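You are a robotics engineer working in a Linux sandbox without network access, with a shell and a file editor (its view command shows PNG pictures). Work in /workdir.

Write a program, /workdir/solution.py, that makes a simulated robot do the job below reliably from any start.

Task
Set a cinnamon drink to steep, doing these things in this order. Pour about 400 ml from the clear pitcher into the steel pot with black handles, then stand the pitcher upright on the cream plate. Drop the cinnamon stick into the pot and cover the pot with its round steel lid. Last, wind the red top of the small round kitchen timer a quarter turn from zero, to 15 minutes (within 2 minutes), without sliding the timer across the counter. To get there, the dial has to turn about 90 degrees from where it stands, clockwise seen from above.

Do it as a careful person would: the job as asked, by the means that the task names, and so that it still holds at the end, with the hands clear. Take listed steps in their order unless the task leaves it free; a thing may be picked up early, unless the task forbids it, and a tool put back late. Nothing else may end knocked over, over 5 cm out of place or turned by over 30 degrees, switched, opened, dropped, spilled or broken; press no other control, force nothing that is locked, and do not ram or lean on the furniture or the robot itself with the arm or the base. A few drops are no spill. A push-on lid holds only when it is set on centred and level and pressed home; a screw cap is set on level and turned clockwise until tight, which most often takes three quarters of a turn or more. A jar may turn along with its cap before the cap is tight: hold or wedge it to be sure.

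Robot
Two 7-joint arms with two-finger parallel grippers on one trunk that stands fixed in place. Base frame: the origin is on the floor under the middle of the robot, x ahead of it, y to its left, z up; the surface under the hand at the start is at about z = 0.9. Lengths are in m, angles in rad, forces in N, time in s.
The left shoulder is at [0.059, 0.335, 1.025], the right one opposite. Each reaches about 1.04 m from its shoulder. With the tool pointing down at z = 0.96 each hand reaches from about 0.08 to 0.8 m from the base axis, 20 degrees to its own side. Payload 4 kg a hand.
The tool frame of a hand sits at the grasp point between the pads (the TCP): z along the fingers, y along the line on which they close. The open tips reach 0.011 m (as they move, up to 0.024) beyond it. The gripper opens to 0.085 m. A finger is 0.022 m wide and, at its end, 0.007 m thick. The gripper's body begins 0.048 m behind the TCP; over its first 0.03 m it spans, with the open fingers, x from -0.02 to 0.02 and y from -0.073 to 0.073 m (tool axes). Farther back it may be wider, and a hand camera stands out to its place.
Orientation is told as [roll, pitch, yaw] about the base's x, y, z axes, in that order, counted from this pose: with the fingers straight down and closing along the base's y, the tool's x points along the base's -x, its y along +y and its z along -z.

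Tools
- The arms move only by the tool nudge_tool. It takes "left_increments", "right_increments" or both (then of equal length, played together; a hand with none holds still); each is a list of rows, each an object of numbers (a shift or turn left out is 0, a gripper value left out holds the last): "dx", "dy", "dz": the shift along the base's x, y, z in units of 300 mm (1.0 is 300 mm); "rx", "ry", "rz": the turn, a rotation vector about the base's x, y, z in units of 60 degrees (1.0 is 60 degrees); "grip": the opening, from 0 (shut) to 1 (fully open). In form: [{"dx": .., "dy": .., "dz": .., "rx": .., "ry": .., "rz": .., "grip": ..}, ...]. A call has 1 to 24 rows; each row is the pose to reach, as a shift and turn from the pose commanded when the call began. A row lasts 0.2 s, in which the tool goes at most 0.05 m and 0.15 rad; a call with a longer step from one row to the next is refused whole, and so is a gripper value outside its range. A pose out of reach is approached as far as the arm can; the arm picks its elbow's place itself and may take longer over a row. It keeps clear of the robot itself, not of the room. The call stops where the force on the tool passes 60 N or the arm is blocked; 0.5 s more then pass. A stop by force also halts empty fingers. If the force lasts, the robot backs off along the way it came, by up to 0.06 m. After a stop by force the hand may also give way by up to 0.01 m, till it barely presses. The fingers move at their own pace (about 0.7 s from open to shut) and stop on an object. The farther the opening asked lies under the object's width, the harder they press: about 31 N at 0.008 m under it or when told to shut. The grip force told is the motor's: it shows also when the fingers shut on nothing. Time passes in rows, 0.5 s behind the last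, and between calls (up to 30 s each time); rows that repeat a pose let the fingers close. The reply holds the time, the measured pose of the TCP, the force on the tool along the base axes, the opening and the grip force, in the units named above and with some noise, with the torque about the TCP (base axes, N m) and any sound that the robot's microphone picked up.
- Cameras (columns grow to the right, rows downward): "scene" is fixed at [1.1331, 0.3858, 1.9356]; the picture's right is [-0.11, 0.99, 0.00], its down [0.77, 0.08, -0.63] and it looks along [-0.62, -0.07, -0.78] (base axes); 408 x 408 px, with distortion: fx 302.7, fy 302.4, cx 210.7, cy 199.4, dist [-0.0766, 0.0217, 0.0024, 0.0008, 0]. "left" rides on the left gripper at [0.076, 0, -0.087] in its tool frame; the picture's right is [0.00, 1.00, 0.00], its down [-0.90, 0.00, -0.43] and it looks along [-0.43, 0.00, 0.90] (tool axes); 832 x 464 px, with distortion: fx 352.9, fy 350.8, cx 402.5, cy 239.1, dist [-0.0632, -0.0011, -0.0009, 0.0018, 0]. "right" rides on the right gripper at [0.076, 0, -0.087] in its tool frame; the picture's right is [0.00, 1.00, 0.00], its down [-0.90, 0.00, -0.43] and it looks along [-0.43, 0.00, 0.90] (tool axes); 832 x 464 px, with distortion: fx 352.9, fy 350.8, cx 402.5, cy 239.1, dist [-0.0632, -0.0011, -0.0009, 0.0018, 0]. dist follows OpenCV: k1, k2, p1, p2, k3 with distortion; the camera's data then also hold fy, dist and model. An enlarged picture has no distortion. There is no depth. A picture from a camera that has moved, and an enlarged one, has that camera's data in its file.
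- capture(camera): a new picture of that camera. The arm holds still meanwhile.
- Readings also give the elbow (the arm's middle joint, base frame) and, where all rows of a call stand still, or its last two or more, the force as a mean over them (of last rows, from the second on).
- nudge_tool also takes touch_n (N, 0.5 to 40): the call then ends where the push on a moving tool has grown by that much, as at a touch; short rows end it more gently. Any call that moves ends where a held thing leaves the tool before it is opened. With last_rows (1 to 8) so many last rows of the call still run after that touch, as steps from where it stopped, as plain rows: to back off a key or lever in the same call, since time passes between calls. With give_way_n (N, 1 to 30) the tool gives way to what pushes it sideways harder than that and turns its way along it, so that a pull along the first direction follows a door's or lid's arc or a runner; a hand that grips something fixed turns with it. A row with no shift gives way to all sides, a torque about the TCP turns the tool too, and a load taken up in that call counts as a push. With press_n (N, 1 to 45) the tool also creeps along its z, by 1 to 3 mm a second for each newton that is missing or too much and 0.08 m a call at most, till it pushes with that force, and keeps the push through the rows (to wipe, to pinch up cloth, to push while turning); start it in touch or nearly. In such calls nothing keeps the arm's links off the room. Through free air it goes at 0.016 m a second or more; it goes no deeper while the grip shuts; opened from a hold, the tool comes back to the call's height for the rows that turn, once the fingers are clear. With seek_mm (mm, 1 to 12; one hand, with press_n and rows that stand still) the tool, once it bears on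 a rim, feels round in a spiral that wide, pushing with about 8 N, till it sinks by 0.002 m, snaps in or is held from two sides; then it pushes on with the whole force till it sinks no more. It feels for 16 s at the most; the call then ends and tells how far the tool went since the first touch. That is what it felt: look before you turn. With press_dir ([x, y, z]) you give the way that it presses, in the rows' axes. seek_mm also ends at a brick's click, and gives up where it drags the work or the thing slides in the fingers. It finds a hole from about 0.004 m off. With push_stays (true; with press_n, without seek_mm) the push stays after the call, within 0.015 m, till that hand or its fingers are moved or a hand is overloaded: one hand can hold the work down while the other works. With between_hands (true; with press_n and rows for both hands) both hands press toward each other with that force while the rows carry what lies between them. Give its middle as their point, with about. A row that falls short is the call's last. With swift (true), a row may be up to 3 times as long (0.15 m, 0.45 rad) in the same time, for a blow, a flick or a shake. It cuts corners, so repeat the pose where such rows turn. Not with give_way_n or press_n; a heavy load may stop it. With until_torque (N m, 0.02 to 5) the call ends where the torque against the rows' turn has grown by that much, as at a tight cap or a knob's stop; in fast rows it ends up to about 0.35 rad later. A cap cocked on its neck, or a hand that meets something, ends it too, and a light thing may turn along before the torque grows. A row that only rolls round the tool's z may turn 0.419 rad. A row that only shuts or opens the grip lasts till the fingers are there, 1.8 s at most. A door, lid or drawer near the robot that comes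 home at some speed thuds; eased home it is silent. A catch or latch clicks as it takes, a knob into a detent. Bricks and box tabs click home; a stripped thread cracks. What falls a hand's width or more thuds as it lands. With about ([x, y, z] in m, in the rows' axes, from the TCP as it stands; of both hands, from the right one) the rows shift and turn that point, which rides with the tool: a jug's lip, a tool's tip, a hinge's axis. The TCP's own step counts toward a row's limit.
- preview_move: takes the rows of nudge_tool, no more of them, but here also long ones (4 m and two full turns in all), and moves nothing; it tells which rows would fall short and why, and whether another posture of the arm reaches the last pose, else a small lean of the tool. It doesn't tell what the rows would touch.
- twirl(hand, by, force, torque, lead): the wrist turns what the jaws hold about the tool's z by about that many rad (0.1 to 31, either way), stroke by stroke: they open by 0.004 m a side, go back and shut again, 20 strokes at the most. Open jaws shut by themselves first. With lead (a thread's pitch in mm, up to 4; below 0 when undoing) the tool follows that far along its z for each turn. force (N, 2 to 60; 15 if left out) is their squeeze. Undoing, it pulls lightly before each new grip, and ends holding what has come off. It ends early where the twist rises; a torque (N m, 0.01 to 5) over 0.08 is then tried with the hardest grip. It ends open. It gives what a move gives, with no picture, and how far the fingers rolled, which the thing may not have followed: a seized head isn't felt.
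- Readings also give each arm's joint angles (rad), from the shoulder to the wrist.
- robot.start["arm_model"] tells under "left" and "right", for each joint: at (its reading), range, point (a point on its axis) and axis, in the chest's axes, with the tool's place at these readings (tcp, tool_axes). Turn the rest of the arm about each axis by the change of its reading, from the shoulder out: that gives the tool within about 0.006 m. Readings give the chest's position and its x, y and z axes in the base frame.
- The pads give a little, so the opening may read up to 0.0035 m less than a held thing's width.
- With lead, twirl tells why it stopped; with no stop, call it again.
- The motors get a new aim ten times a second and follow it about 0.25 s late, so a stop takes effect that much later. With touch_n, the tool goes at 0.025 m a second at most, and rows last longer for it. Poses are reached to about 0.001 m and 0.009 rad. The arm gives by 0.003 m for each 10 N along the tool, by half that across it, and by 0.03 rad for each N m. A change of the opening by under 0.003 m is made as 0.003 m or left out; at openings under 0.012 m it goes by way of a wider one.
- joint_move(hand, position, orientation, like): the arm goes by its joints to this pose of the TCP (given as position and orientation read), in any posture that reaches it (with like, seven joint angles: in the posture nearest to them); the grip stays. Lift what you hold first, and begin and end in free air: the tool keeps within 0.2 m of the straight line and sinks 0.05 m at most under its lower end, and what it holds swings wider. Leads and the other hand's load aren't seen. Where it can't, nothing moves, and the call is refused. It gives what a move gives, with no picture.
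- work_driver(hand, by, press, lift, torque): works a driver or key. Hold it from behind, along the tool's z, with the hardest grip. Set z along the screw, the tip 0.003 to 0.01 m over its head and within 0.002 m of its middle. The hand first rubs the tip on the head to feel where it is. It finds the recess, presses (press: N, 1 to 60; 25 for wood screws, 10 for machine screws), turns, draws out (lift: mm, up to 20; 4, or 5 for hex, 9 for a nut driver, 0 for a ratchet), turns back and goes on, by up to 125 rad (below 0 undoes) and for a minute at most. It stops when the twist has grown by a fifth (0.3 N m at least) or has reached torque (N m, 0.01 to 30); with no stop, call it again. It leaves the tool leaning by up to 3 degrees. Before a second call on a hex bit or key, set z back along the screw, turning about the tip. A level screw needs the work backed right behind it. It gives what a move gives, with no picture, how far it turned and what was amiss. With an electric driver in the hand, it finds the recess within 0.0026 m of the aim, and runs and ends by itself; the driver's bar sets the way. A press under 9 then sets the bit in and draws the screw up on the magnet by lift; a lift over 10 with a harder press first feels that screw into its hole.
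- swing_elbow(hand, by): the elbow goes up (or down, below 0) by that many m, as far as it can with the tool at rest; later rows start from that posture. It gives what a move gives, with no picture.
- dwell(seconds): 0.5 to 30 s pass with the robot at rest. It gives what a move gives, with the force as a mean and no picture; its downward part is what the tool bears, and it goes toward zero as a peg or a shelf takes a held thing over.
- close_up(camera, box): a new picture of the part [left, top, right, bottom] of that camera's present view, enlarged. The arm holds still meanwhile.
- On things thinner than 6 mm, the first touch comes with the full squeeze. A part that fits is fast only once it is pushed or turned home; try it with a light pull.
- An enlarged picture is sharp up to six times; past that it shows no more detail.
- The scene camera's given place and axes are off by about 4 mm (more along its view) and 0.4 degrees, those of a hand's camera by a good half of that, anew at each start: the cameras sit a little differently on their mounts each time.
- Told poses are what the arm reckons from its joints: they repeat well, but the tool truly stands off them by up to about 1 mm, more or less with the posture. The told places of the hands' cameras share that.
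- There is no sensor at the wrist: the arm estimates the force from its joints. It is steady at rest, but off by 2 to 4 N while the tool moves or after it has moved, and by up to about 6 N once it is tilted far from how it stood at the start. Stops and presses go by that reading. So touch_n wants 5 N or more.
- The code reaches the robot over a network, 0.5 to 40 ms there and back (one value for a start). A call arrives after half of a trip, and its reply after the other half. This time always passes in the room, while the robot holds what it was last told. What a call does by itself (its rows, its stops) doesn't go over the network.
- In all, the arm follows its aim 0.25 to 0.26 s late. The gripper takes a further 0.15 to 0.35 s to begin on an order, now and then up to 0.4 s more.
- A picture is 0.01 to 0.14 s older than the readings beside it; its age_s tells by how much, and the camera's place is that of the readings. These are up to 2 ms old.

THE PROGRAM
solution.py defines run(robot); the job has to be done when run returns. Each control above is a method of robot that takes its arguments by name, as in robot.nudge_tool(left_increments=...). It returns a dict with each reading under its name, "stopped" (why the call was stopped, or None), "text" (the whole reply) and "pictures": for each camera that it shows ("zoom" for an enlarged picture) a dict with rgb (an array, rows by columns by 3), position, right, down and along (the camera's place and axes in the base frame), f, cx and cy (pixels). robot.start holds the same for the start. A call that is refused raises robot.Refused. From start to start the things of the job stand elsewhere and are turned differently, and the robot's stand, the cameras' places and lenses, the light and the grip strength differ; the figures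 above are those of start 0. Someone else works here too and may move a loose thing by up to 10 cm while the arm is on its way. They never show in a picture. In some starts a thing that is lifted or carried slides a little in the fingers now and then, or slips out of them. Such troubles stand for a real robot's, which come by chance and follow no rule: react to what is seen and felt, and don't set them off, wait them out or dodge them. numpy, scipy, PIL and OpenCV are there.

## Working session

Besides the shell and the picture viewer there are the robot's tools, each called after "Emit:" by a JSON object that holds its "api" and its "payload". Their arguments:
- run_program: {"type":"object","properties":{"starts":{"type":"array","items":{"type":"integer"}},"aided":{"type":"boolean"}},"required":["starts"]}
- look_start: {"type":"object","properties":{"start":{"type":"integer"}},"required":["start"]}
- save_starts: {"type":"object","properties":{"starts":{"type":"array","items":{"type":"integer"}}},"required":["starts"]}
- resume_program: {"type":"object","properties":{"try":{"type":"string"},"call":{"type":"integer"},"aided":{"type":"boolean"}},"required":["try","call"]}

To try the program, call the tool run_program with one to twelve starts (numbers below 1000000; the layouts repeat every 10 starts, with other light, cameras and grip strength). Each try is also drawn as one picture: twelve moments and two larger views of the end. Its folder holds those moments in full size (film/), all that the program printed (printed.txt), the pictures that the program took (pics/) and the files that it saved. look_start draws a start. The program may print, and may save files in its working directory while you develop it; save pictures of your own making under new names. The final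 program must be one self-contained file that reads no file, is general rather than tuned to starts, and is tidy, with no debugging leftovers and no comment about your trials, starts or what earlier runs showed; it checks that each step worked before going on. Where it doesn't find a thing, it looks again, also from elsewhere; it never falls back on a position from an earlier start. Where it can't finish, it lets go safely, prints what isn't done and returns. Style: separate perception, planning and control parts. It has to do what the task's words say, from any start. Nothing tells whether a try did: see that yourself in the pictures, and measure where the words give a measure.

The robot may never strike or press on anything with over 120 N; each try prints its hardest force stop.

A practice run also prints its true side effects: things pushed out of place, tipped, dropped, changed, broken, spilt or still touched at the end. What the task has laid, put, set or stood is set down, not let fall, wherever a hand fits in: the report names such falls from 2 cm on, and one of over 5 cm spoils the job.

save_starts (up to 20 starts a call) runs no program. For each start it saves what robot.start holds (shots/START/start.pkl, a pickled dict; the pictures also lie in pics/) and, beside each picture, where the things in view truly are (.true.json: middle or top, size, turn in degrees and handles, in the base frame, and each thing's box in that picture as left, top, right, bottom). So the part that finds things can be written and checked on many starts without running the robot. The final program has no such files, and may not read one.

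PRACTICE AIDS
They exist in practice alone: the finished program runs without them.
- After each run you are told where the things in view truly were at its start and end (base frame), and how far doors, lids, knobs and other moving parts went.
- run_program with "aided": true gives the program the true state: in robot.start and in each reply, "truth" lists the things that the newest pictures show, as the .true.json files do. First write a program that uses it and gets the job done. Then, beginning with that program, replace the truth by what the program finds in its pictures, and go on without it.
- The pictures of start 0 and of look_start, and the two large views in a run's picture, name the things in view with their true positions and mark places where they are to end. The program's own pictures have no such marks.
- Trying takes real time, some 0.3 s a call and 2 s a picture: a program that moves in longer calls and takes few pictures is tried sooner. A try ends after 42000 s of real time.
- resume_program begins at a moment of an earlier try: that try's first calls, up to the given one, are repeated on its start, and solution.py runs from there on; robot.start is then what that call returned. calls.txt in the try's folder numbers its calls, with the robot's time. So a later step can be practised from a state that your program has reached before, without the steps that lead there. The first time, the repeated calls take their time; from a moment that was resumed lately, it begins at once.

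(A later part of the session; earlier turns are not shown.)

```bash
cd /workdir; cat src/40_control.py src/50_job.py dev/hook.py dev/x_pour.py
```

```text
# ======================================================================================
# Control
# ======================================================================================

MOST_ROWS = 24
ROW_SHIFT_UNIT, ROW_TURN_UNIT = 0.3, 60 * DEG

# The most that the tool shifts and turns in one row.
BRISK, STEADY, GENTLE = (0.045, 0.13), (0.028, 0.09), (0.012, 0.05)


class Arm:
    """One arm: its readings, and its moves as calls to the robot."""

    def __init__(self, robot, side):
        self.robot, self.side = robot, side
        self.chain = Chain(robot.start, side)
        self.reply = robot.start
        self.aim = self.pose

    def reading(self, name):
        return np.array(self.reply[f"{self.side}_{name}"])

    @property
    def pose(self):
        pose = shift(*self.reading("position"))
        upright = Rotation.from_euler("xyz", self.reading("orientation")).as_matrix()
        pose[:3, :3] = upright @ np.diag([-1, 1, -1])
        return pose

    @property
    def q(self):
        return self.reading("joint angles")

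    @property
    def opening(self):
        return float(self.reading("opening"))

    def balls(self):
        centres, radii = self.chain.body(self.q[None])
        return np.column_stack([centres[0], radii])

    def rows(self, poses, **more):
        shifts = (poses[:, :3, 3] - self.aim[:3, 3]) / ROW_SHIFT_UNIT
        turns = turn_between(self.aim, poses) / ROW_TURN_UNIT
        return [dict(zip(("dx", "dy", "dz", "rx", "ry", "rz"), map(float, row)), **more)
                for row in np.hstack([shifts, turns])]

    def nudge(self, poses, grip=None, **options):
        """Play the poses as one call; tells whether a touch that was asked for ended it."""
        more = {} if grip is None else {"grip": float(np.clip(grip / FULL_OPENING, 0, 1))}
        rows = self.rows(poses, **more)
        self.reply = self.robot.nudge_tool(**{f"{self.side}_increments": rows}, **options)
        stopped, short = self.reply["stopped"], "out of reach" in self.reply["text"]
        self.aim = self.pose if stopped or short or "press_n" in options else poses[-1]
        touched = bool(stopped) and "as much as was asked" in stopped
        if stopped and not touched:
            raise Trouble(f"the {self.side} arm stopped: {stopped}")
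        if short and np.linalg.norm(self.pose[:3, 3] - poses[-1, :3, 3]) > 0.004:
            raise Trouble(f"the {self.side} arm fell short of its pose")
        return touched

    def run(self, keys, pace=BRISK, grip=None):
        """Go through polar key poses, easing in and out of each."""
        pieces, here = [], self.chain.to_polar(self.aim)
        for key in keys:
            way, angle = self.chain.extent(here, key)
            count = 1.5 * max(way / pace[0], angle / pace[1])
            if way > 2e-4 or angle > 2e-3:
                cuts = int(count / MOST_ROWS) + 1
                time = np.linspace(0, 1, int(count / cuts) + 2)[1:]
                for cut in range(cuts):
                    parts = (cut + time ** 2 * (3 - 2 * time)) / cuts
                    pieces.append(self.chain.from_polar(here + parts[:, None] * (key - here)))
            here = key
        while pieces:
            poses = pieces.pop(0)
            while pieces and len(poses) + len(pieces[0]) <= MOST_ROWS:
                poses = np.concatenate([poses, pieces.pop(0)])
            self.nudge(poses, grip)

    def move(self, pose, pace=GENTLE, grip=None):
        self.run([self.chain.to_polar(pose)], pace, grip)

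        self.nudge(self.aim[None], opening)

    def lower_to_touch(self, depth, force):
        """Go straight down in small rows till something bears; tells whether it did."""
        count = min(MOST_ROWS, int(depth / 0.0015) + 1)
        return self.nudge(shift(z=-np.linspace(0, depth, count + 1)[1:]) @ self.aim, touch_n=force)

    def dwell(self, seconds):
        self.reply = self.robot.dwell(seconds=float(seconds))

    def reaches(self, poses):
        """Whether the robot itself expects to reach all these poses in turn."""
        answer = self.robot.preview_move(**{f"{self.side}_increments": self.rows(poses)})
        return "fall short" not in answer["text"]

    def take_posture(self, pose):
        """Go by the joints to a pose in free air, into an easy posture."""
        angles = Rotation.from_matrix(pose[:3, :3] @ np.diag([-1, 1, -1])).as_euler("xyz")
        self.reply = self.robot.joint_move(
            hand=self.side, position=pose[:3, 3].tolist(), orientation=angles.tolist(),
            like=self.chain.easy_posture(pose).tolist())
        self.aim = self.pose if self.reply["stopped"] else pose


# ======================================================================================
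# The job
# ======================================================================================

class Eyes:
    """Takes pictures and makes views of them."""

    def __init__(self, robot, arms):
        self.robot, self.arms = robot, arms
        self.cameras = {"left": Camera((0.002, 0.005)), "right": Camera((0.002, 0.005)),
                        "scene": Camera((0.004, 0.007))}
        self.latest = {}
        self.first = [self._view(name, robot.start["pictures"][name]) for name in arms]

    def _view(self, name, picture, hiding=()):
        view = View(picture, self.cameras[name])
        for side, arm in self.arms.items():
            if side == name:
                view.block_fingers(arm.pose, arm.opening)
            else:
                view.block_balls(arm.balls())
        view.block_balls(hiding)
        return view

    def take(self, name, hiding=()):
        self.latest[name] = self._view(name, self.robot.capture(camera=name)["pictures"][name], hiding)
        return self.latest[name]

    def enlarge(self, name, centre, radius, hiding=()):
        """An enlarged view of a ball, by a camera that has not moved since its latest picture."""
        whole = self.latest[name]
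        pixels, depths = whole.project(centre + ring(radius, 0, all_round(12)) @ whole.told[:3, :3].T)
        low, high = pixels.min(0).clip(0), np.minimum(pixels.max(0), whole.size - 1)
        if depths.max() < 0 or (high - low).min() < 12:
            return whole
        reply = self.robot.close_up(camera=name, box=[int(edge) for edge in (*low, *high)])
        return self._view(name, reply["pictures"]["zoom"], hiding)


class Job:
    def __init__(self, robot):
        self.arms = {side: Arm(robot, side) for side in ("left", "right")}
        self.left, self.right = self.arms.values()
        self.eyes = Eyes(robot, self.arms)
        self.room = Room(wall_y=0.85)
        self.level = None

    def other(self, arm):
        return self.right if arm is self.left else self.left

    def search(self, arm):
        return Search(arm.chain, arm.q, arm.aim, self.room, self.other(arm).balls())

    def travel(self, arm, pose):
        search = self.search(arm)
        search.travel(pose, EMPTY_ARCHES)
        route = search.best()
        if route:
            arm.run(route["keys"][1:])
        return bool(route)

    def survey(self):
        for arm in (self.right, self.left):
            if arm.aim[2, 3] < 1.2:
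                arm.move(shift(z=1.22 - arm.aim[2, 3]) @ arm.aim, BRISK)
        self.right.take_posture(lookout(self.right.chain, 0.42, 10, 1.28, 0, 25))
        self.left.take_posture(lookout(self.left.chain, *LOOKOUTS["left"][0]))
        views = list(self.eyes.first)
        for arm in (self.right, self.left):
            for place in LOOKOUTS[arm.side]:
                if self.travel(arm, lookout(arm.chain, *place)):
                    views.append(self.eyes.take(arm.side))
            if arm is self.right:
                self.travel(arm, rest_pose(arm.chain, arm.side))
                views += [self.eyes.take("right"), self.eyes.take("scene")]
        cameras = list(self.eyes.cameras.values())
        for camera in cameras:
            learn_wood(camera, [view for view in views if view.camera is camera])
        rough = {name: likely_places(views, LOOKS[name], SEARCH_AREA, COUNTER_Z, 1)[0]
                 for name in ("plate", "lid", "disc", "timer", "stick")}
        calibrate(views, cameras, {name: thing for name, (score, thing) in rough.items() if score > 0.3})
        things = {name: find(views, look, SEARCH_AREA) for name, look in LOOKS.items()}
        calibrate(views, cameras, {name: thing for name, thing in things.items() if thing})
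        things = {name: refine(views, LOOKS[name], thing)[0] for name, thing in things.items() if thing}
        things["pitcher"], self.level = find_pitcher(views, SEARCH_AREA)
        for name in HANDLES:
            things[name].yaw = handle_yaw(views, name, things[name])
        things["crock"] = find_crock(views)
        self.room = Room(things, find_wall(wood_map(views)))


import pickle, sys, time
LOG=[]; TAG=['start']; TRUTH={}
class Proxy:
    def __init__(s,r): s._r=r; s.start=r.start; s.Refused=r.Refused; s.note(r.start)
    def note(s,rep):
        for t in rep.get('truth') or []: TRUTH[t['name']]=dict(t,clock=rep.get('clock'))
    def __getattr__(s,k):
        f=getattr(s._r,k)
        def g(**kw):
            rep=f(**kw); s.note(rep)
            if rep.get('stopped') or 'sound' in rep['text'].lower() or 'thud' in rep['text'].lower() or 'out of reach' in rep['text']:
                print('   !!',k,rep.get('stopped'),[l for l in rep['text'].split('\n') if any(w in l.lower() for w in('sound','thud','click','reach'))])
            return rep
        return g
_ov=Eyes._view
def _lv(self,name,picture,hiding=()):
    LOG.append(dict(tag=TAG[0],cam=name,pic=picture,hiding=np.array(hiding),truth=dict(TRUTH),clock=max(a.reply['clock'] for a in self.arms.values()),
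        arms={s:(a.q,a.pose,a.opening) for s,a in self.arms.items()},cams={n:(c.offsets.copy(),c.wood.copy()) for n,c in self.cameras.items()}))
    return _ov(self,name,picture,hiding)
Eyes._view=_lv
def tag(t): TAG[0]=t
NAMES=dict(pitcher='plastic pitcher',pot='steel pot',plate='plastic plate',stick='cinnamon stick',lid='steel pot lid',timer='kitchen timer',dial='dial')
def tr(n):
    t=TRUTH.get(NAMES[n]); return t and (t['centre'],t.get('yaw',t.get('now')),t.get('tilt'),t.get('foot_top_z'))
def devrun(robot,body):
    sys.stdout=open('log.txt','w',buffering=1); np.set_printoptions(precision=4,suppress=True,linewidth=200,legacy='1.25')
    try: body(Proxy(robot))
    except Exception:
        import traceback; traceback.print_exc(file=sys.stdout)
    pickle.dump(dict(start=robot.start,log=LOG),open('log.pkl','wb'))
def body(robot):
    J=Job(robot); J.survey(); L=J.left; E=J.eyes; R=J.room
    print(R,J.level)
    seed=int(robot.start['pictures']['scene']['f']*1000)
    lean=LEAN
    V0=volume_under(J.level); t0=tilt_that_keeps(V0)-10*DEG; t1=tilt_that_keeps(V0-400)+5*DEG
    def plan():
        S=J.search(L); S.branch(around=np.r_[-130:-39:15,40:131:15]*DEG,side=(-1,1),lean=[lean])
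        S.note(grip=rim_grip(S['around'],S['side'],S['lean'])); add_pick(S,'pitcher',0.07)
        p=R.things['plate']; S.require(lambda a:add_put(a,(p.x,p.y,0.904),'plate',PITCHER_ARCHES))
        S.keep(16); add_pour(S,t0,t1); return S.best()
    for k in range(3):
        b=plan(); print('plan',b['cost'],b['around']/DEG,b['side'],b['way']/DEG,b['aside'],b['higher'],b['entry'])
        L.run(b['keys'][1:b['over']],grip=0.03); tag('hover'); v=E.take('left'); old=R.things['pitcher']
        th=find([v],drink_look(J.level),around(old,0.2)); print('hover',th,old,tr('pitcher'))
        th.yaw=handle_yaw([v],'pitcher',th); R.things['pitcher']=th
        if np.linalg.norm(th.xy-old.xy)<0.01: break
    G=th.pose@b['grip']; L.move(shift(z=0.07)@G); L.move(G); tag('before'); E.take('left'); L.set_grip(0); print('closed',L.opening,L.reading('grip_force'),L.reading('contact_force'))
    tag('closed'); E.take('left')
    up=shift(z=LIFT)@G; L.move(up)
    def shots(t,full=True):
        tag(t); L.dwell(1.5); c=(L.aim@inverse(b['grip'])@shift(z=0.1))[:3,3]
        E.take('left')
        if full: E.enlarge('scene',c,0.14); E.enlarge('right',c,0.14)
        print(t,L.reply['clock'],'op',L.opening,'F',L.reading('contact_force'),'T',L.reading('ft_torque'),'tooltilt %.1f'%(np.arccos((L.pose@inverse(b['grip']))[2,2])/DEG),tr('pitcher'))
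    shots('up0')
    for k,want in enumerate((300,400)):
        S=J.search(L); S.hold('pitcher',b['grip']); add_pour(S,t0,t1); r=S.best(); print('pour',r['cost'],r['way']/DEG,r['aside'],r['higher'],r['entry'])
        L.run(r['keys'][1:r['at_pot']],STEADY); shots('pot%d'%k); print(L.q)
        pp=lambda t:pour_pose(R.things['pot'],b['grip'],r['way'],r['aside'],r['higher'],t)
        te=tilt_that_keeps(V0-want)
        L.nudge(pp(np.linspace(t0,t0+8*DEG,9)[1:])); L.nudge(pp(np.linspace(t0+8*DEG,te,25)[1:])); L.dwell(2); shots('tilt%d'%k)
        L.nudge(pp(np.linspace(te,t0,13)[1:])); L.run(r['keys'][:r['at_pot']][::-1],STEADY); shots('up%d'%(k+1))
    S=J.search(L); S.hold('pitcher',b['grip']); p=R.things['plate']; add_put(S,(p.x,p.y,0.904),'plate',PITCHER_ARCHES); r=S.best()
    L.run(r['keys'][1:r['over_spot']],STEADY); shots('plate'); L.move(shift(z=0.012)@r['put']); print(L.lower_to_touch(0.025,7),L.pose[2,3]-r['put'][2,3],L.reading('contact_force'))
    shots('down',False); L.set_grip(0.03); shots('open',False); L.move(shift(z=0.07)@L.aim); shots('clear')
def run(robot): devrun(robot,body)
```

```bash
cd /workdir; cat src/20_perception.py; ls runs; ls runs/015* runs/008* | head -80
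```

```text
# ======================================================================================
# Perception
# ======================================================================================

SEARCH_AREA = (0.08, 0.98, -0.52, 1.04)
CELL = 0.004


@dataclass
class Camera:
    """What is learnt about a camera: how it sits on its mount, and how it shows the wood."""
    slack: tuple
    offsets: np.ndarray = field(default_factory=lambda: np.zeros(6))
    mount: np.ndarray = field(default_factory=lambda: np.eye(4))
    wood: np.ndarray = field(default_factory=lambda: np.ones(3))

    def seat(self, offsets):
        """Set the mount from three shifts and three turns, in units of their slack."""
        self.offsets = offsets
        self.mount = shift(*offsets[:3] * self.slack[0]) @ turn(*offsets[3:] * self.slack[1])


def box_corners(xs, ys, zs):
    return np.array([(x, y, z) for x in xs for y in ys for z in zs])


class View:
    """A picture, with its camera's geometry and the parts that the robot hides."""

    def __init__(self, picture, camera):
        self.camera = camera
        self.rgb = cv2.GaussianBlur(np.asarray(picture["rgb"], np.float32), (0, 0), 0.7)
        self.size = np.array(self.rgb.shape[1::-1])
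        self.told = shift(*picture["position"])
        axes = np.transpose([picture["right"], picture["down"], picture["along"]])
        self.told[:3, :3] = Rotation.from_matrix(axes).as_matrix()
        self.focal = np.array([picture["f"], picture.get("fy", picture["f"])])
        self.centre = np.array([picture["cx"], picture["cy"]])
        self.distortion = picture.get("dist", np.zeros(5))
        self.blocked = np.full(self.rgb.shape[:2], 99, np.float32)

    @property
    def pose(self):
        return self.told @ self.camera.mount

    @property
    def eye(self):
        return self.pose[:3, 3]

    def project(self, points):
        """Pixels and depths of points; what is far outside the lens's field gets depth -1."""
        pose = self.pose
        x, y, depth = np.moveaxis((points - pose[:3, 3]) @ pose[:3, :3], -1, 0)
        x, y = x / depth.clip(1e-3), y / depth.clip(1e-3)
        spread = np.hypot(x, y)
        x, y = x / (spread / 1.9).clip(1), y / (spread / 1.9).clip(1)
        k1, k2, p1, p2, k3 = self.distortion
        r2 = x * x + y * y
        gain = 1 + r2 * (k1 + r2 * (k2 + r2 * k3))
        bent = np.stack([x * gain + 2 * p1 * x * y + p2 * (r2 + 2 * x * x),
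                         y * gain + 2 * p2 * x * y + p1 * (r2 + 2 * y * y)], -1)
        return self.centre + self.focal * bent, np.where(spread < 1.9, depth, -1)

    def block(self, points):
        """Note that whatever lies behind the hull of these points is hidden."""
        pixels, depths = self.project(points)
        if depths.max() > 0:
            mask = np.zeros(self.blocked.shape, np.uint8)
            cv2.fillConvexPoly(mask, cv2.convexHull(pixels.round().astype(np.int32)), 1)
            self.blocked[mask > 0] = self.blocked[mask > 0].clip(max=depths[depths > 0].mean())

    def block_balls(self, spheres):
        for *centre, radius in spheres:
            self.block(centre + ring(radius, 0, all_round(12)) @ self.told[:3, :3].T)

    def block_fingers(self, tool, opening):
        inner = opening / 2
        tip = FINGER_REACH - 0.013 * (opening / FULL_OPENING) ** 2
        for side in (-1, 1):
            for xs, ys, zs in (((-0.014, 0.014), (inner - 0.003, inner + 0.011), (tip - 0.04, tip + 0.002)),
                               ((-0.02, 0.018), (inner - 0.006, inner + 0.025), (tip - 0.062, tip - 0.04)),
                               ((-0.02, 0.022), (0, 0.075), (-0.075, -0.05))):
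                self.block(carry(tool, box_corners(xs, side * np.array(ys), zs)))

    def at_pixels(self, pixels, depths):
        """Colours at a 2-d array of pixels, with the wood as (1, 1, 1), and which are in sight."""
        pixels = pixels.astype(np.float32)
        colours = cv2.remap(self.rgb, pixels, None, cv2.INTER_LINEAR) / self.camera.wood
        front = cv2.remap(self.blocked, pixels, None, cv2.INTER_NEAREST)
        inside = ((pixels >= 1) & (pixels <= self.size - 2)).all(-1)
        return colours, inside & (depths > 0) & (depths < front)

    def at_points(self, points):
        return self.at_pixels(*self.project(points))

    def grain(self, point):
        """The size of a pixel at a point."""
        return np.linalg.norm(point - self.eye) / self.focal[0]


def grid(area, height, cell=CELL):
    x, y = np.meshgrid(np.arange(*area[:2], cell), np.arange(*area[2:], cell), indexing="ij")
    return np.stack([x, y, np.full_like(x, height)], -1)


def around(thing, reach):
    return thing.x - reach, thing.x + reach, thing.y - reach, thing.y + reach


def tint(colours):
    """Red over green, green over blue and brightness, as logarithms: all 0 for the wood."""
    red, green, blue = np.moveaxis(np.log(colours + 0.05), -1, 0)
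    return np.stack([red - green, green - blue, green - np.log(1.05)], -1)


def likeness(colours, low, high):
    """From 1 for colours whose tint lies between the bounds down to 0 for those far outside."""
    tints = tint(colours)
    outside = np.maximum(low - tints, tints - high).clip(0) / (0.04, 0.04, 0.15)
    return np.exp(-0.5 * (outside ** 2).sum(-1))


def learn_wood(camera, views):
    """Take the usual colour of the counter in a camera's pictures as its colour of wood."""
    samples = []
    for view in views:
        colours, seen = view.at_points(grid((0.3, 0.75, -0.3, 0.85), COUNTER_Z, 0.01))
        samples.append(colours[seen] * camera.wood)
    samples = np.vstack(samples)
    camera.wood = np.median(samples[samples[:, 0] > 1.15 * samples[:, 1] + 4], axis=0)


# --- Outlines -------------------------------------------------------------------------

@dataclass(frozen=True)
class Look:
    """How a thing shows from above: its outline, the mix of colours that is higher inside
    the outline than outside, the least step in that mix, and the bounds of its tint."""
    outline: np.ndarray
    mix: tuple
    step: float
    low: tuple
    high: tuple
    yaws: tuple = (0.0,)


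ROUND = all_round(72)
BLUE, RED, AMBER = (0, 0, 1), (1, -1, 0), (0, 1, -0.4)
LOOKS = {
    "pot": Look(ring(POT_RADIUS, POT_HEIGHT - 0.002, ROUND), BLUE, 0.25, (-0.3, -0.42, -0.5), (-0.1, 0.1, 0.7)),
    "plate": Look(ring(PLATE_RADIUS, PLATE_HEIGHT - 0.001, ROUND), BLUE, 0.4, (-0.23, -0.22, 0.4), (-0.15, -0.13, 1)),
    "lid": Look(ring(LID_RADIUS, LID_EDGE, ROUND), BLUE, 0.3, (-0.33, -0.48, -0.1), (-0.16, -0.27, 1.4)),
    "disc": Look(ring(0.059, 0.024, ROUND), BLUE, 0.4, (-0.28, -0.4, 0.2), (-0.12, -0.2, 1)),
    "timer": Look(np.vstack([ring(0.030, 0.0495, ROUND), ring(0.0278, 0.058, ROUND), ring(0.0225, 0.062, ROUND)]),
                  RED, 0.4, (0.55, -0.6, -1.6), (2.2, 0.3, 0.4)),
    "stick": Look(box_corners((-0.04, 0.04), (-0.007, 0.007), (0.001, 0.009)),
                  RED, 0.1, (0.17, -0.15, -0.8), (0.45, 0.15, 0.15), tuple(all_round(32)[:16])),
}


def drink_look(level):
    """The drink's surface in the upright pitcher."""
    outline = ring(pitcher_radius(level) - PITCHER_WALL, level, ROUND)
    return Look(outline, AMBER, 0.12, (-0.16, -0.06, 0.35), (-0.03, 0.25, 0.85))


def outline_samples(pixels, count):
    """Places evenly spread on the hull of pixels, as weights on them, and the outward normals."""
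    first = cv2.convexHull(pixels.astype(np.float32), returnPoints=False)[:, 0]
    second = np.roll(first, -1)
    sides = pixels[second] - pixels[first]
    lengths = np.linalg.norm(sides, axis=1) + 1e-9
    places = (np.arange(count) + 0.5) / count * lengths.sum()
    side = np.searchsorted(np.cumsum(lengths), places)
    rest = (np.cumsum(lengths)[side] - places) / lengths[side]
    weights = np.zeros((count, len(pixels)))
    weights[np.arange(count), first[side]] += rest
    weights[np.arange(count), second[side]] += 1 - rest
    normals = sides[side, ::-1] * (1, -1) / lengths[side, None]
    return weights, normals * np.sign(((weights @ pixels - pixels.mean(0)) * normals).sum(1, keepdims=True))


@dataclass
class Edges:
    """The edges that one view shows near one outline."""
    view: View
    part: int
    weights: np.ndarray
    normals: np.ndarray
    targets: np.ndarray
    strong: np.ndarray
    share: float

    def misses(self, outlines):
        pixels = self.view.project(self.weights @ outlines[self.part])[0]
        return ((pixels - self.targets) * self.normals).sum(1)

    def hits(self, outlines):
        allowed = max(1.2, 0.0015 / self.view.grain(outlines[self.part].mean(0)))
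        return self.strong & (np.abs(self.misses(outlines)) < allowed)


def find_edges(view, part, outline, look, reach):
    """Look across an outline, up to `reach` to either side, for the step that it should make."""
    count = 64
    pixels, depths = view.project(outline)
    if (depths > 0).mean() < 0.5:
        return None
    weights, normals = outline_samples(pixels, count)
    pixels, depths = view.project(weights @ outline)
    grain = view.grain(outline.mean(0))
    stride = max(0.5, 0.0002 / grain)
    steps = int(max(reach / grain, 2.5) / stride) + 3
    offsets = np.arange(-steps, steps + 1) * stride
    sideways = np.array([-1.5, 0, 1.5])[:, None, None, None] * 2 * stride * (normals[:, ::-1] * (1, -1))[:, None]
    lines = pixels[:, None] + offsets[:, None] * normals[:, None] + sideways
    colours, seen = view.at_pixels(lines.reshape(3 * count, -1, 2), np.tile(depths, 3)[:, None])
    profile = (colours @ look.mix).reshape(3, count, -1).mean(0)
    seen = seen.reshape(3, count, -1).all((0, 2))
    if seen.sum() < 6:
        return None
    drops = profile[:, :-4] + profile[:, 1:-3] - profile[:, 3:-1] - profile[:, 4:]
    offsets = offsets[2:-2]
    best = (np.sqrt(drops.clip(0)) * (1 - 0.4 * (offsets / offsets[-1]) ** 2))[:, 1:-1].argmax(1) + 1
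    before, peak, after = (drops[np.arange(count), best + k] for k in (-1, 0, 1))
    between = 0.5 * (before - after) / np.minimum(before - 2 * peak + after, -1e-6)
    targets = pixels + (offsets[best] + between.clip(-1, 1) * stride)[:, None] * normals
    strong = (peak > 0.5 * look.step) & (peak >= before) & (peak >= after)
    return Edges(view, part, weights[seen], normals[seen], targets[seen], strong[seen], seen.mean())


@dataclass
class Fit:
    """A model laid on pictures: its values, how much of its outline was in sight (1 for once
    all round) and the share of that which lies on edges."""
    values: np.ndarray
    sight: float
    support: float


def fit_outlines(views, model, looks, guess, slack, cameras=(), reaches=(0.01, 0.005, 0.003)):
    """Change the values of a model, which gives one outline for each look, till these lie on
    edges. The mounts of the given cameras are adjusted along with them."""
    guess, slack = np.array(guess, float), np.array(slack, float)
    unknowns = np.concatenate([np.zeros(len(guess)), *(camera.offsets for camera in cameras)])

    def outlines_for(unknowns):
        for camera, offsets in zip(cameras, unknowns[len(guess):].reshape(-1, 6)):
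            camera.seat(offsets)
        return model(guess + unknowns[:len(guess)] * slack)

    def residuals(unknowns, found):
        outlines = outlines_for(unknowns)
        return np.concatenate([*(edges.misses(outlines)[edges.strong] for edges in found), 2 * unknowns])

    for reach in reaches:
        found = [find_edges(view, part, outline, looks[part], reach)
                 for part, outline in enumerate(outlines_for(unknowns)) for view in views]
        found = [edges for edges in found if edges]
        if not found:
            return Fit(guess, 0.0, 0.0)
        unknowns = least_squares(residuals, unknowns, args=(found,), loss="cauchy",
                                 f_scale=max(0.7, 200 * reach), max_nfev=8).x
    outlines = outlines_for(unknowns)
    hits = np.concatenate([edges.hits(outlines) for edges in found])
    sight = sum(edges.share for edges in found) / len(looks)
    return Fit(guess + unknowns[:len(guess)] * slack, sight, hits.mean())


def likely_places(views, look, area, foot, count=3):
    """The places on a level where edges and tint agree best with a look, with their scores."""
    points = grid(area, foot + look.outline[:, 2].mean())
    slopes, alike, sight = np.zeros((2, *points.shape[:2])), 0.0, 0.0
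    for view in views:
        colours, seen = view.at_points(points)
        seen = cv2.erode(seen.astype(np.uint8), np.ones((3, 3)))
        slope = np.array(np.gradient(cv2.GaussianBlur(colours @ look.mix, (0, 0), 0.7)))
        slopes += seen * slope / np.hypot(np.hypot(*slope), 0.3 * look.step)
        alike, sight = alike + seen * likeness(colours, look.low, look.high), sight + seen
    half = int(np.linalg.norm(look.outline[:, :2], axis=1).max() / CELL) + 4

    def gather(image, kernel):
        return cv2.filter2D(image.astype(np.float32), -1, kernel.astype(np.float32),
                            borderType=cv2.BORDER_CONSTANT)

    scores = []
    for yaw in look.yaws:
        corners = (carry(turn(z=yaw), look.outline)[:, 1::-1] / CELL + half + 0.5) * 4 - 0.5
        shape = np.zeros((8 * half + 4,) * 2, np.float32)
        cv2.fillConvexPoly(shape, cv2.convexHull(corners.round().astype(np.int32)), 1)
        shape = cv2.GaussianBlur(cv2.resize(shape, (2 * half + 1,) * 2, interpolation=cv2.INTER_AREA), (0, 0), 0.6)
        inward = np.gradient(shape)
        rim, core = np.hypot(*inward), shape > 0.8
        edge = sum(map(gather, slopes, inward)) / (gather(sight, rim) + 0.15 * rim.sum())
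        scores.append(edge.clip(0) * gather(alike, core) / (gather(sight, core) + 0.15 * core.sum()))
    score, yaws = np.max(scores, 0), np.array(look.yaws)[np.argmax(scores, 0)]
    places = []
    for _ in range(count):
        best = np.unravel_index(score.argmax(), score.shape)
        places.append((score[best], Thing(*points[best][:2], foot, yaws[best])))
        score[np.linalg.norm(points - points[best], axis=-1) < 0.03] = 0
    return places


def refine(views, look, thing):
    """Fit a thing that stands level to the pictures; gives it with its fit."""
    def model(values):
        return [carry(Thing(values[0], values[1], thing.z, values[2]).pose, look.outline)]

    yaw_slack = 0.3 if len(look.yaws) > 1 else 1e-6
    fit = fit_outlines(views, model, [look], np.array([thing.x, thing.y, thing.yaw]), (0.02, 0.02, yaw_slack))
    return Thing(fit.values[0], fit.values[1], thing.z, fit.values[2]), fit


def calibrate(views, cameras, things):
    """Adjust the cameras' mounts so that all pictures agree on where these things stand."""
    def model(values):
        return [carry(Thing(x, y, thing.z, thing.yaw).pose, LOOKS[name].outline)
                for (name, thing), (x, y) in zip(things.items(), values.reshape(-1, 2))]

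    guess = np.concatenate([thing.xy for thing in things.values()])
    return fit_outlines(views, model, [LOOKS[name] for name in things], guess, np.full(len(guess), 0.02),
                        cameras, (0.014, 0.006, 0.003))


def find(views, look, area, foot=COUNTER_Z):
    """The thing with this look in an area, or None if the pictures don't show it for sure."""
    for score, thing in likely_places(views, look, area, foot):
        if score > 0.15:
            thing, fit = refine(views, look, thing)
            if fit.sight > 0.3 and fit.support > 0.45:
                return thing
    return None


def find_pitcher(views, area, foot=COUNTER_Z):
    """The upright pitcher and the level of its drink, or None."""
    levels = np.arange(0.05, 0.19, 0.01)
    places = [likely_places(views, drink_look(level), area, foot, 1)[0] for level in levels]
    best = np.argmax([score for score, _ in places])

    def model(values):
        return [carry(shift(values[0], values[1], foot), drink_look(values[2]).outline)]

    fit = fit_outlines(views, model, [drink_look(levels[best])], [*places[best][1].xy, levels[best]], [0.02] * 3)
    if places[best][0] < 0.15 or fit.support < 0.35:
        return None
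    return Thing(*fit.values[:2], foot), fit.values[2]


# --- Handles and surroundings ---------------------------------------------------------

def polyline(corners, count=24):
    places = np.linspace(0, len(corners) - 1, count)
    return np.transpose([np.interp(places, np.arange(len(corners)), axis) for axis in np.transpose(corners)])


POT_HANDLE = polyline([(0.11, -0.03, 0.09), (0.137, -0.025, 0.093), (0.137, 0.025, 0.093), (0.11, 0.03, 0.09)])
HANDLES = {
    "pitcher": (polyline([(0.06, 0, 0.169), (0.084, 0, 0.163), (0.085, 0, 0.11), (0.08, 0, 0.057),
                          (0.057, 0, 0.05)]), BLUE),
    "pot": (np.vstack([POT_HANDLE, -POT_HANDLE * (1, 1, -1)]), (-1, 0, 0)),
}


def handle_yaw(views, name, thing):
    """The yaw at which a thing's handle lies best on thin streaks of its colour."""
    line, mix = HANDLES[name]
    yaws = all_round(120)
    points = carry(shift(thing.x, thing.y, thing.z) @ turn(z=yaws), line)
    total, sight = np.zeros(len(yaws)), np.zeros(len(yaws))
    for view in views:
        width = int(0.01 / view.grain(points.mean((0, 1)))) * 2 + 3
        streaks = cv2.morphologyEx((view.rgb / view.camera.wood @ mix).astype(np.float32),
                                   cv2.MORPH_TOPHAT, np.ones((width, width)))
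        pixels, depths = view.project(points)
        seen = view.at_pixels(pixels, depths)[1]
        total += (seen * cv2.remap(streaks, pixels.astype(np.float32), None, cv2.INTER_LINEAR).clip(0, 0.5)).sum(1)
        sight += seen.sum(1)
    return yaws[(total / (sight + 0.5 * len(line))).argmax()]


def colour_map(views, points, low, high):
    """How well the pictures agree, on average, that these points have such a tint."""
    alike, sight = 0.0, 0.0
    for view in views:
        colours, seen = view.at_points(points)
        alike, sight = alike + seen * likeness(colours, low, high), sight + seen
    return alike / np.maximum(sight, 1)


def wood_map(views):
    return colour_map(views, grid(SEARCH_AREA, COUNTER_Z), (-0.07, -0.08, -0.9), (0.1, 0.15, 0.6))


def find_wall(wood):
    """Where the counter's wood ends on the robot's left."""
    points = grid(SEARCH_AREA, COUNTER_Z)
    share, ys = wood[points[:, 0, 0] > 0.3].mean(0), points[0, :, 1]
    drop = np.convolve(share, [-1] * 5 + [0] + [1] * 5, "same") * (ys > 0.5)
    return ys[drop.argmax()]


def find_crock(views):
    """The pale green utensil crock, if there is one near."""
    layers = [colour_map(views, grid(SEARCH_AREA, COUNTER_Z + height), (-0.6, -0.45, -0.7), (-0.35, -0.2, 0.9))
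              for height in (0.02, 0.07, 0.12)]
    score = cv2.GaussianBlur(np.mean(layers, 0), (0, 0), 0.025 / CELL)
    best = np.unravel_index(score.argmax(), score.shape)
    return Thing(*grid(SEARCH_AREA, 0)[best][:2]) if score[best] > 0.3 else None


002_start6
003_start6
004_start6
005_start6
006_start9
007_start9
008_start9
009_start9
010_start9
011_start9
012_start6
013_start0
014_start1
014_start10
014_start12
014_start16
014_start17
014_start18
014_start2
014_start4
014_start5
014_start6
014_start8
014_start9
015_start6
015_start8
015_start9
runs/008_start9:
calls.txt
film
film.png
pics
printed.txt
solution.py

runs/015_start6:
calls.txt
film
film.png
log.pkl
log.txt
pics
printed.txt
solution.py

runs/015_start8:
calls.txt
film
film.png
log.pkl
log.txt
pics
printed.txt
solution.py

runs/015_start9:
calls.txt
film
film.png
log.pkl
log.txt
pics
printed.txt
solution.py
```

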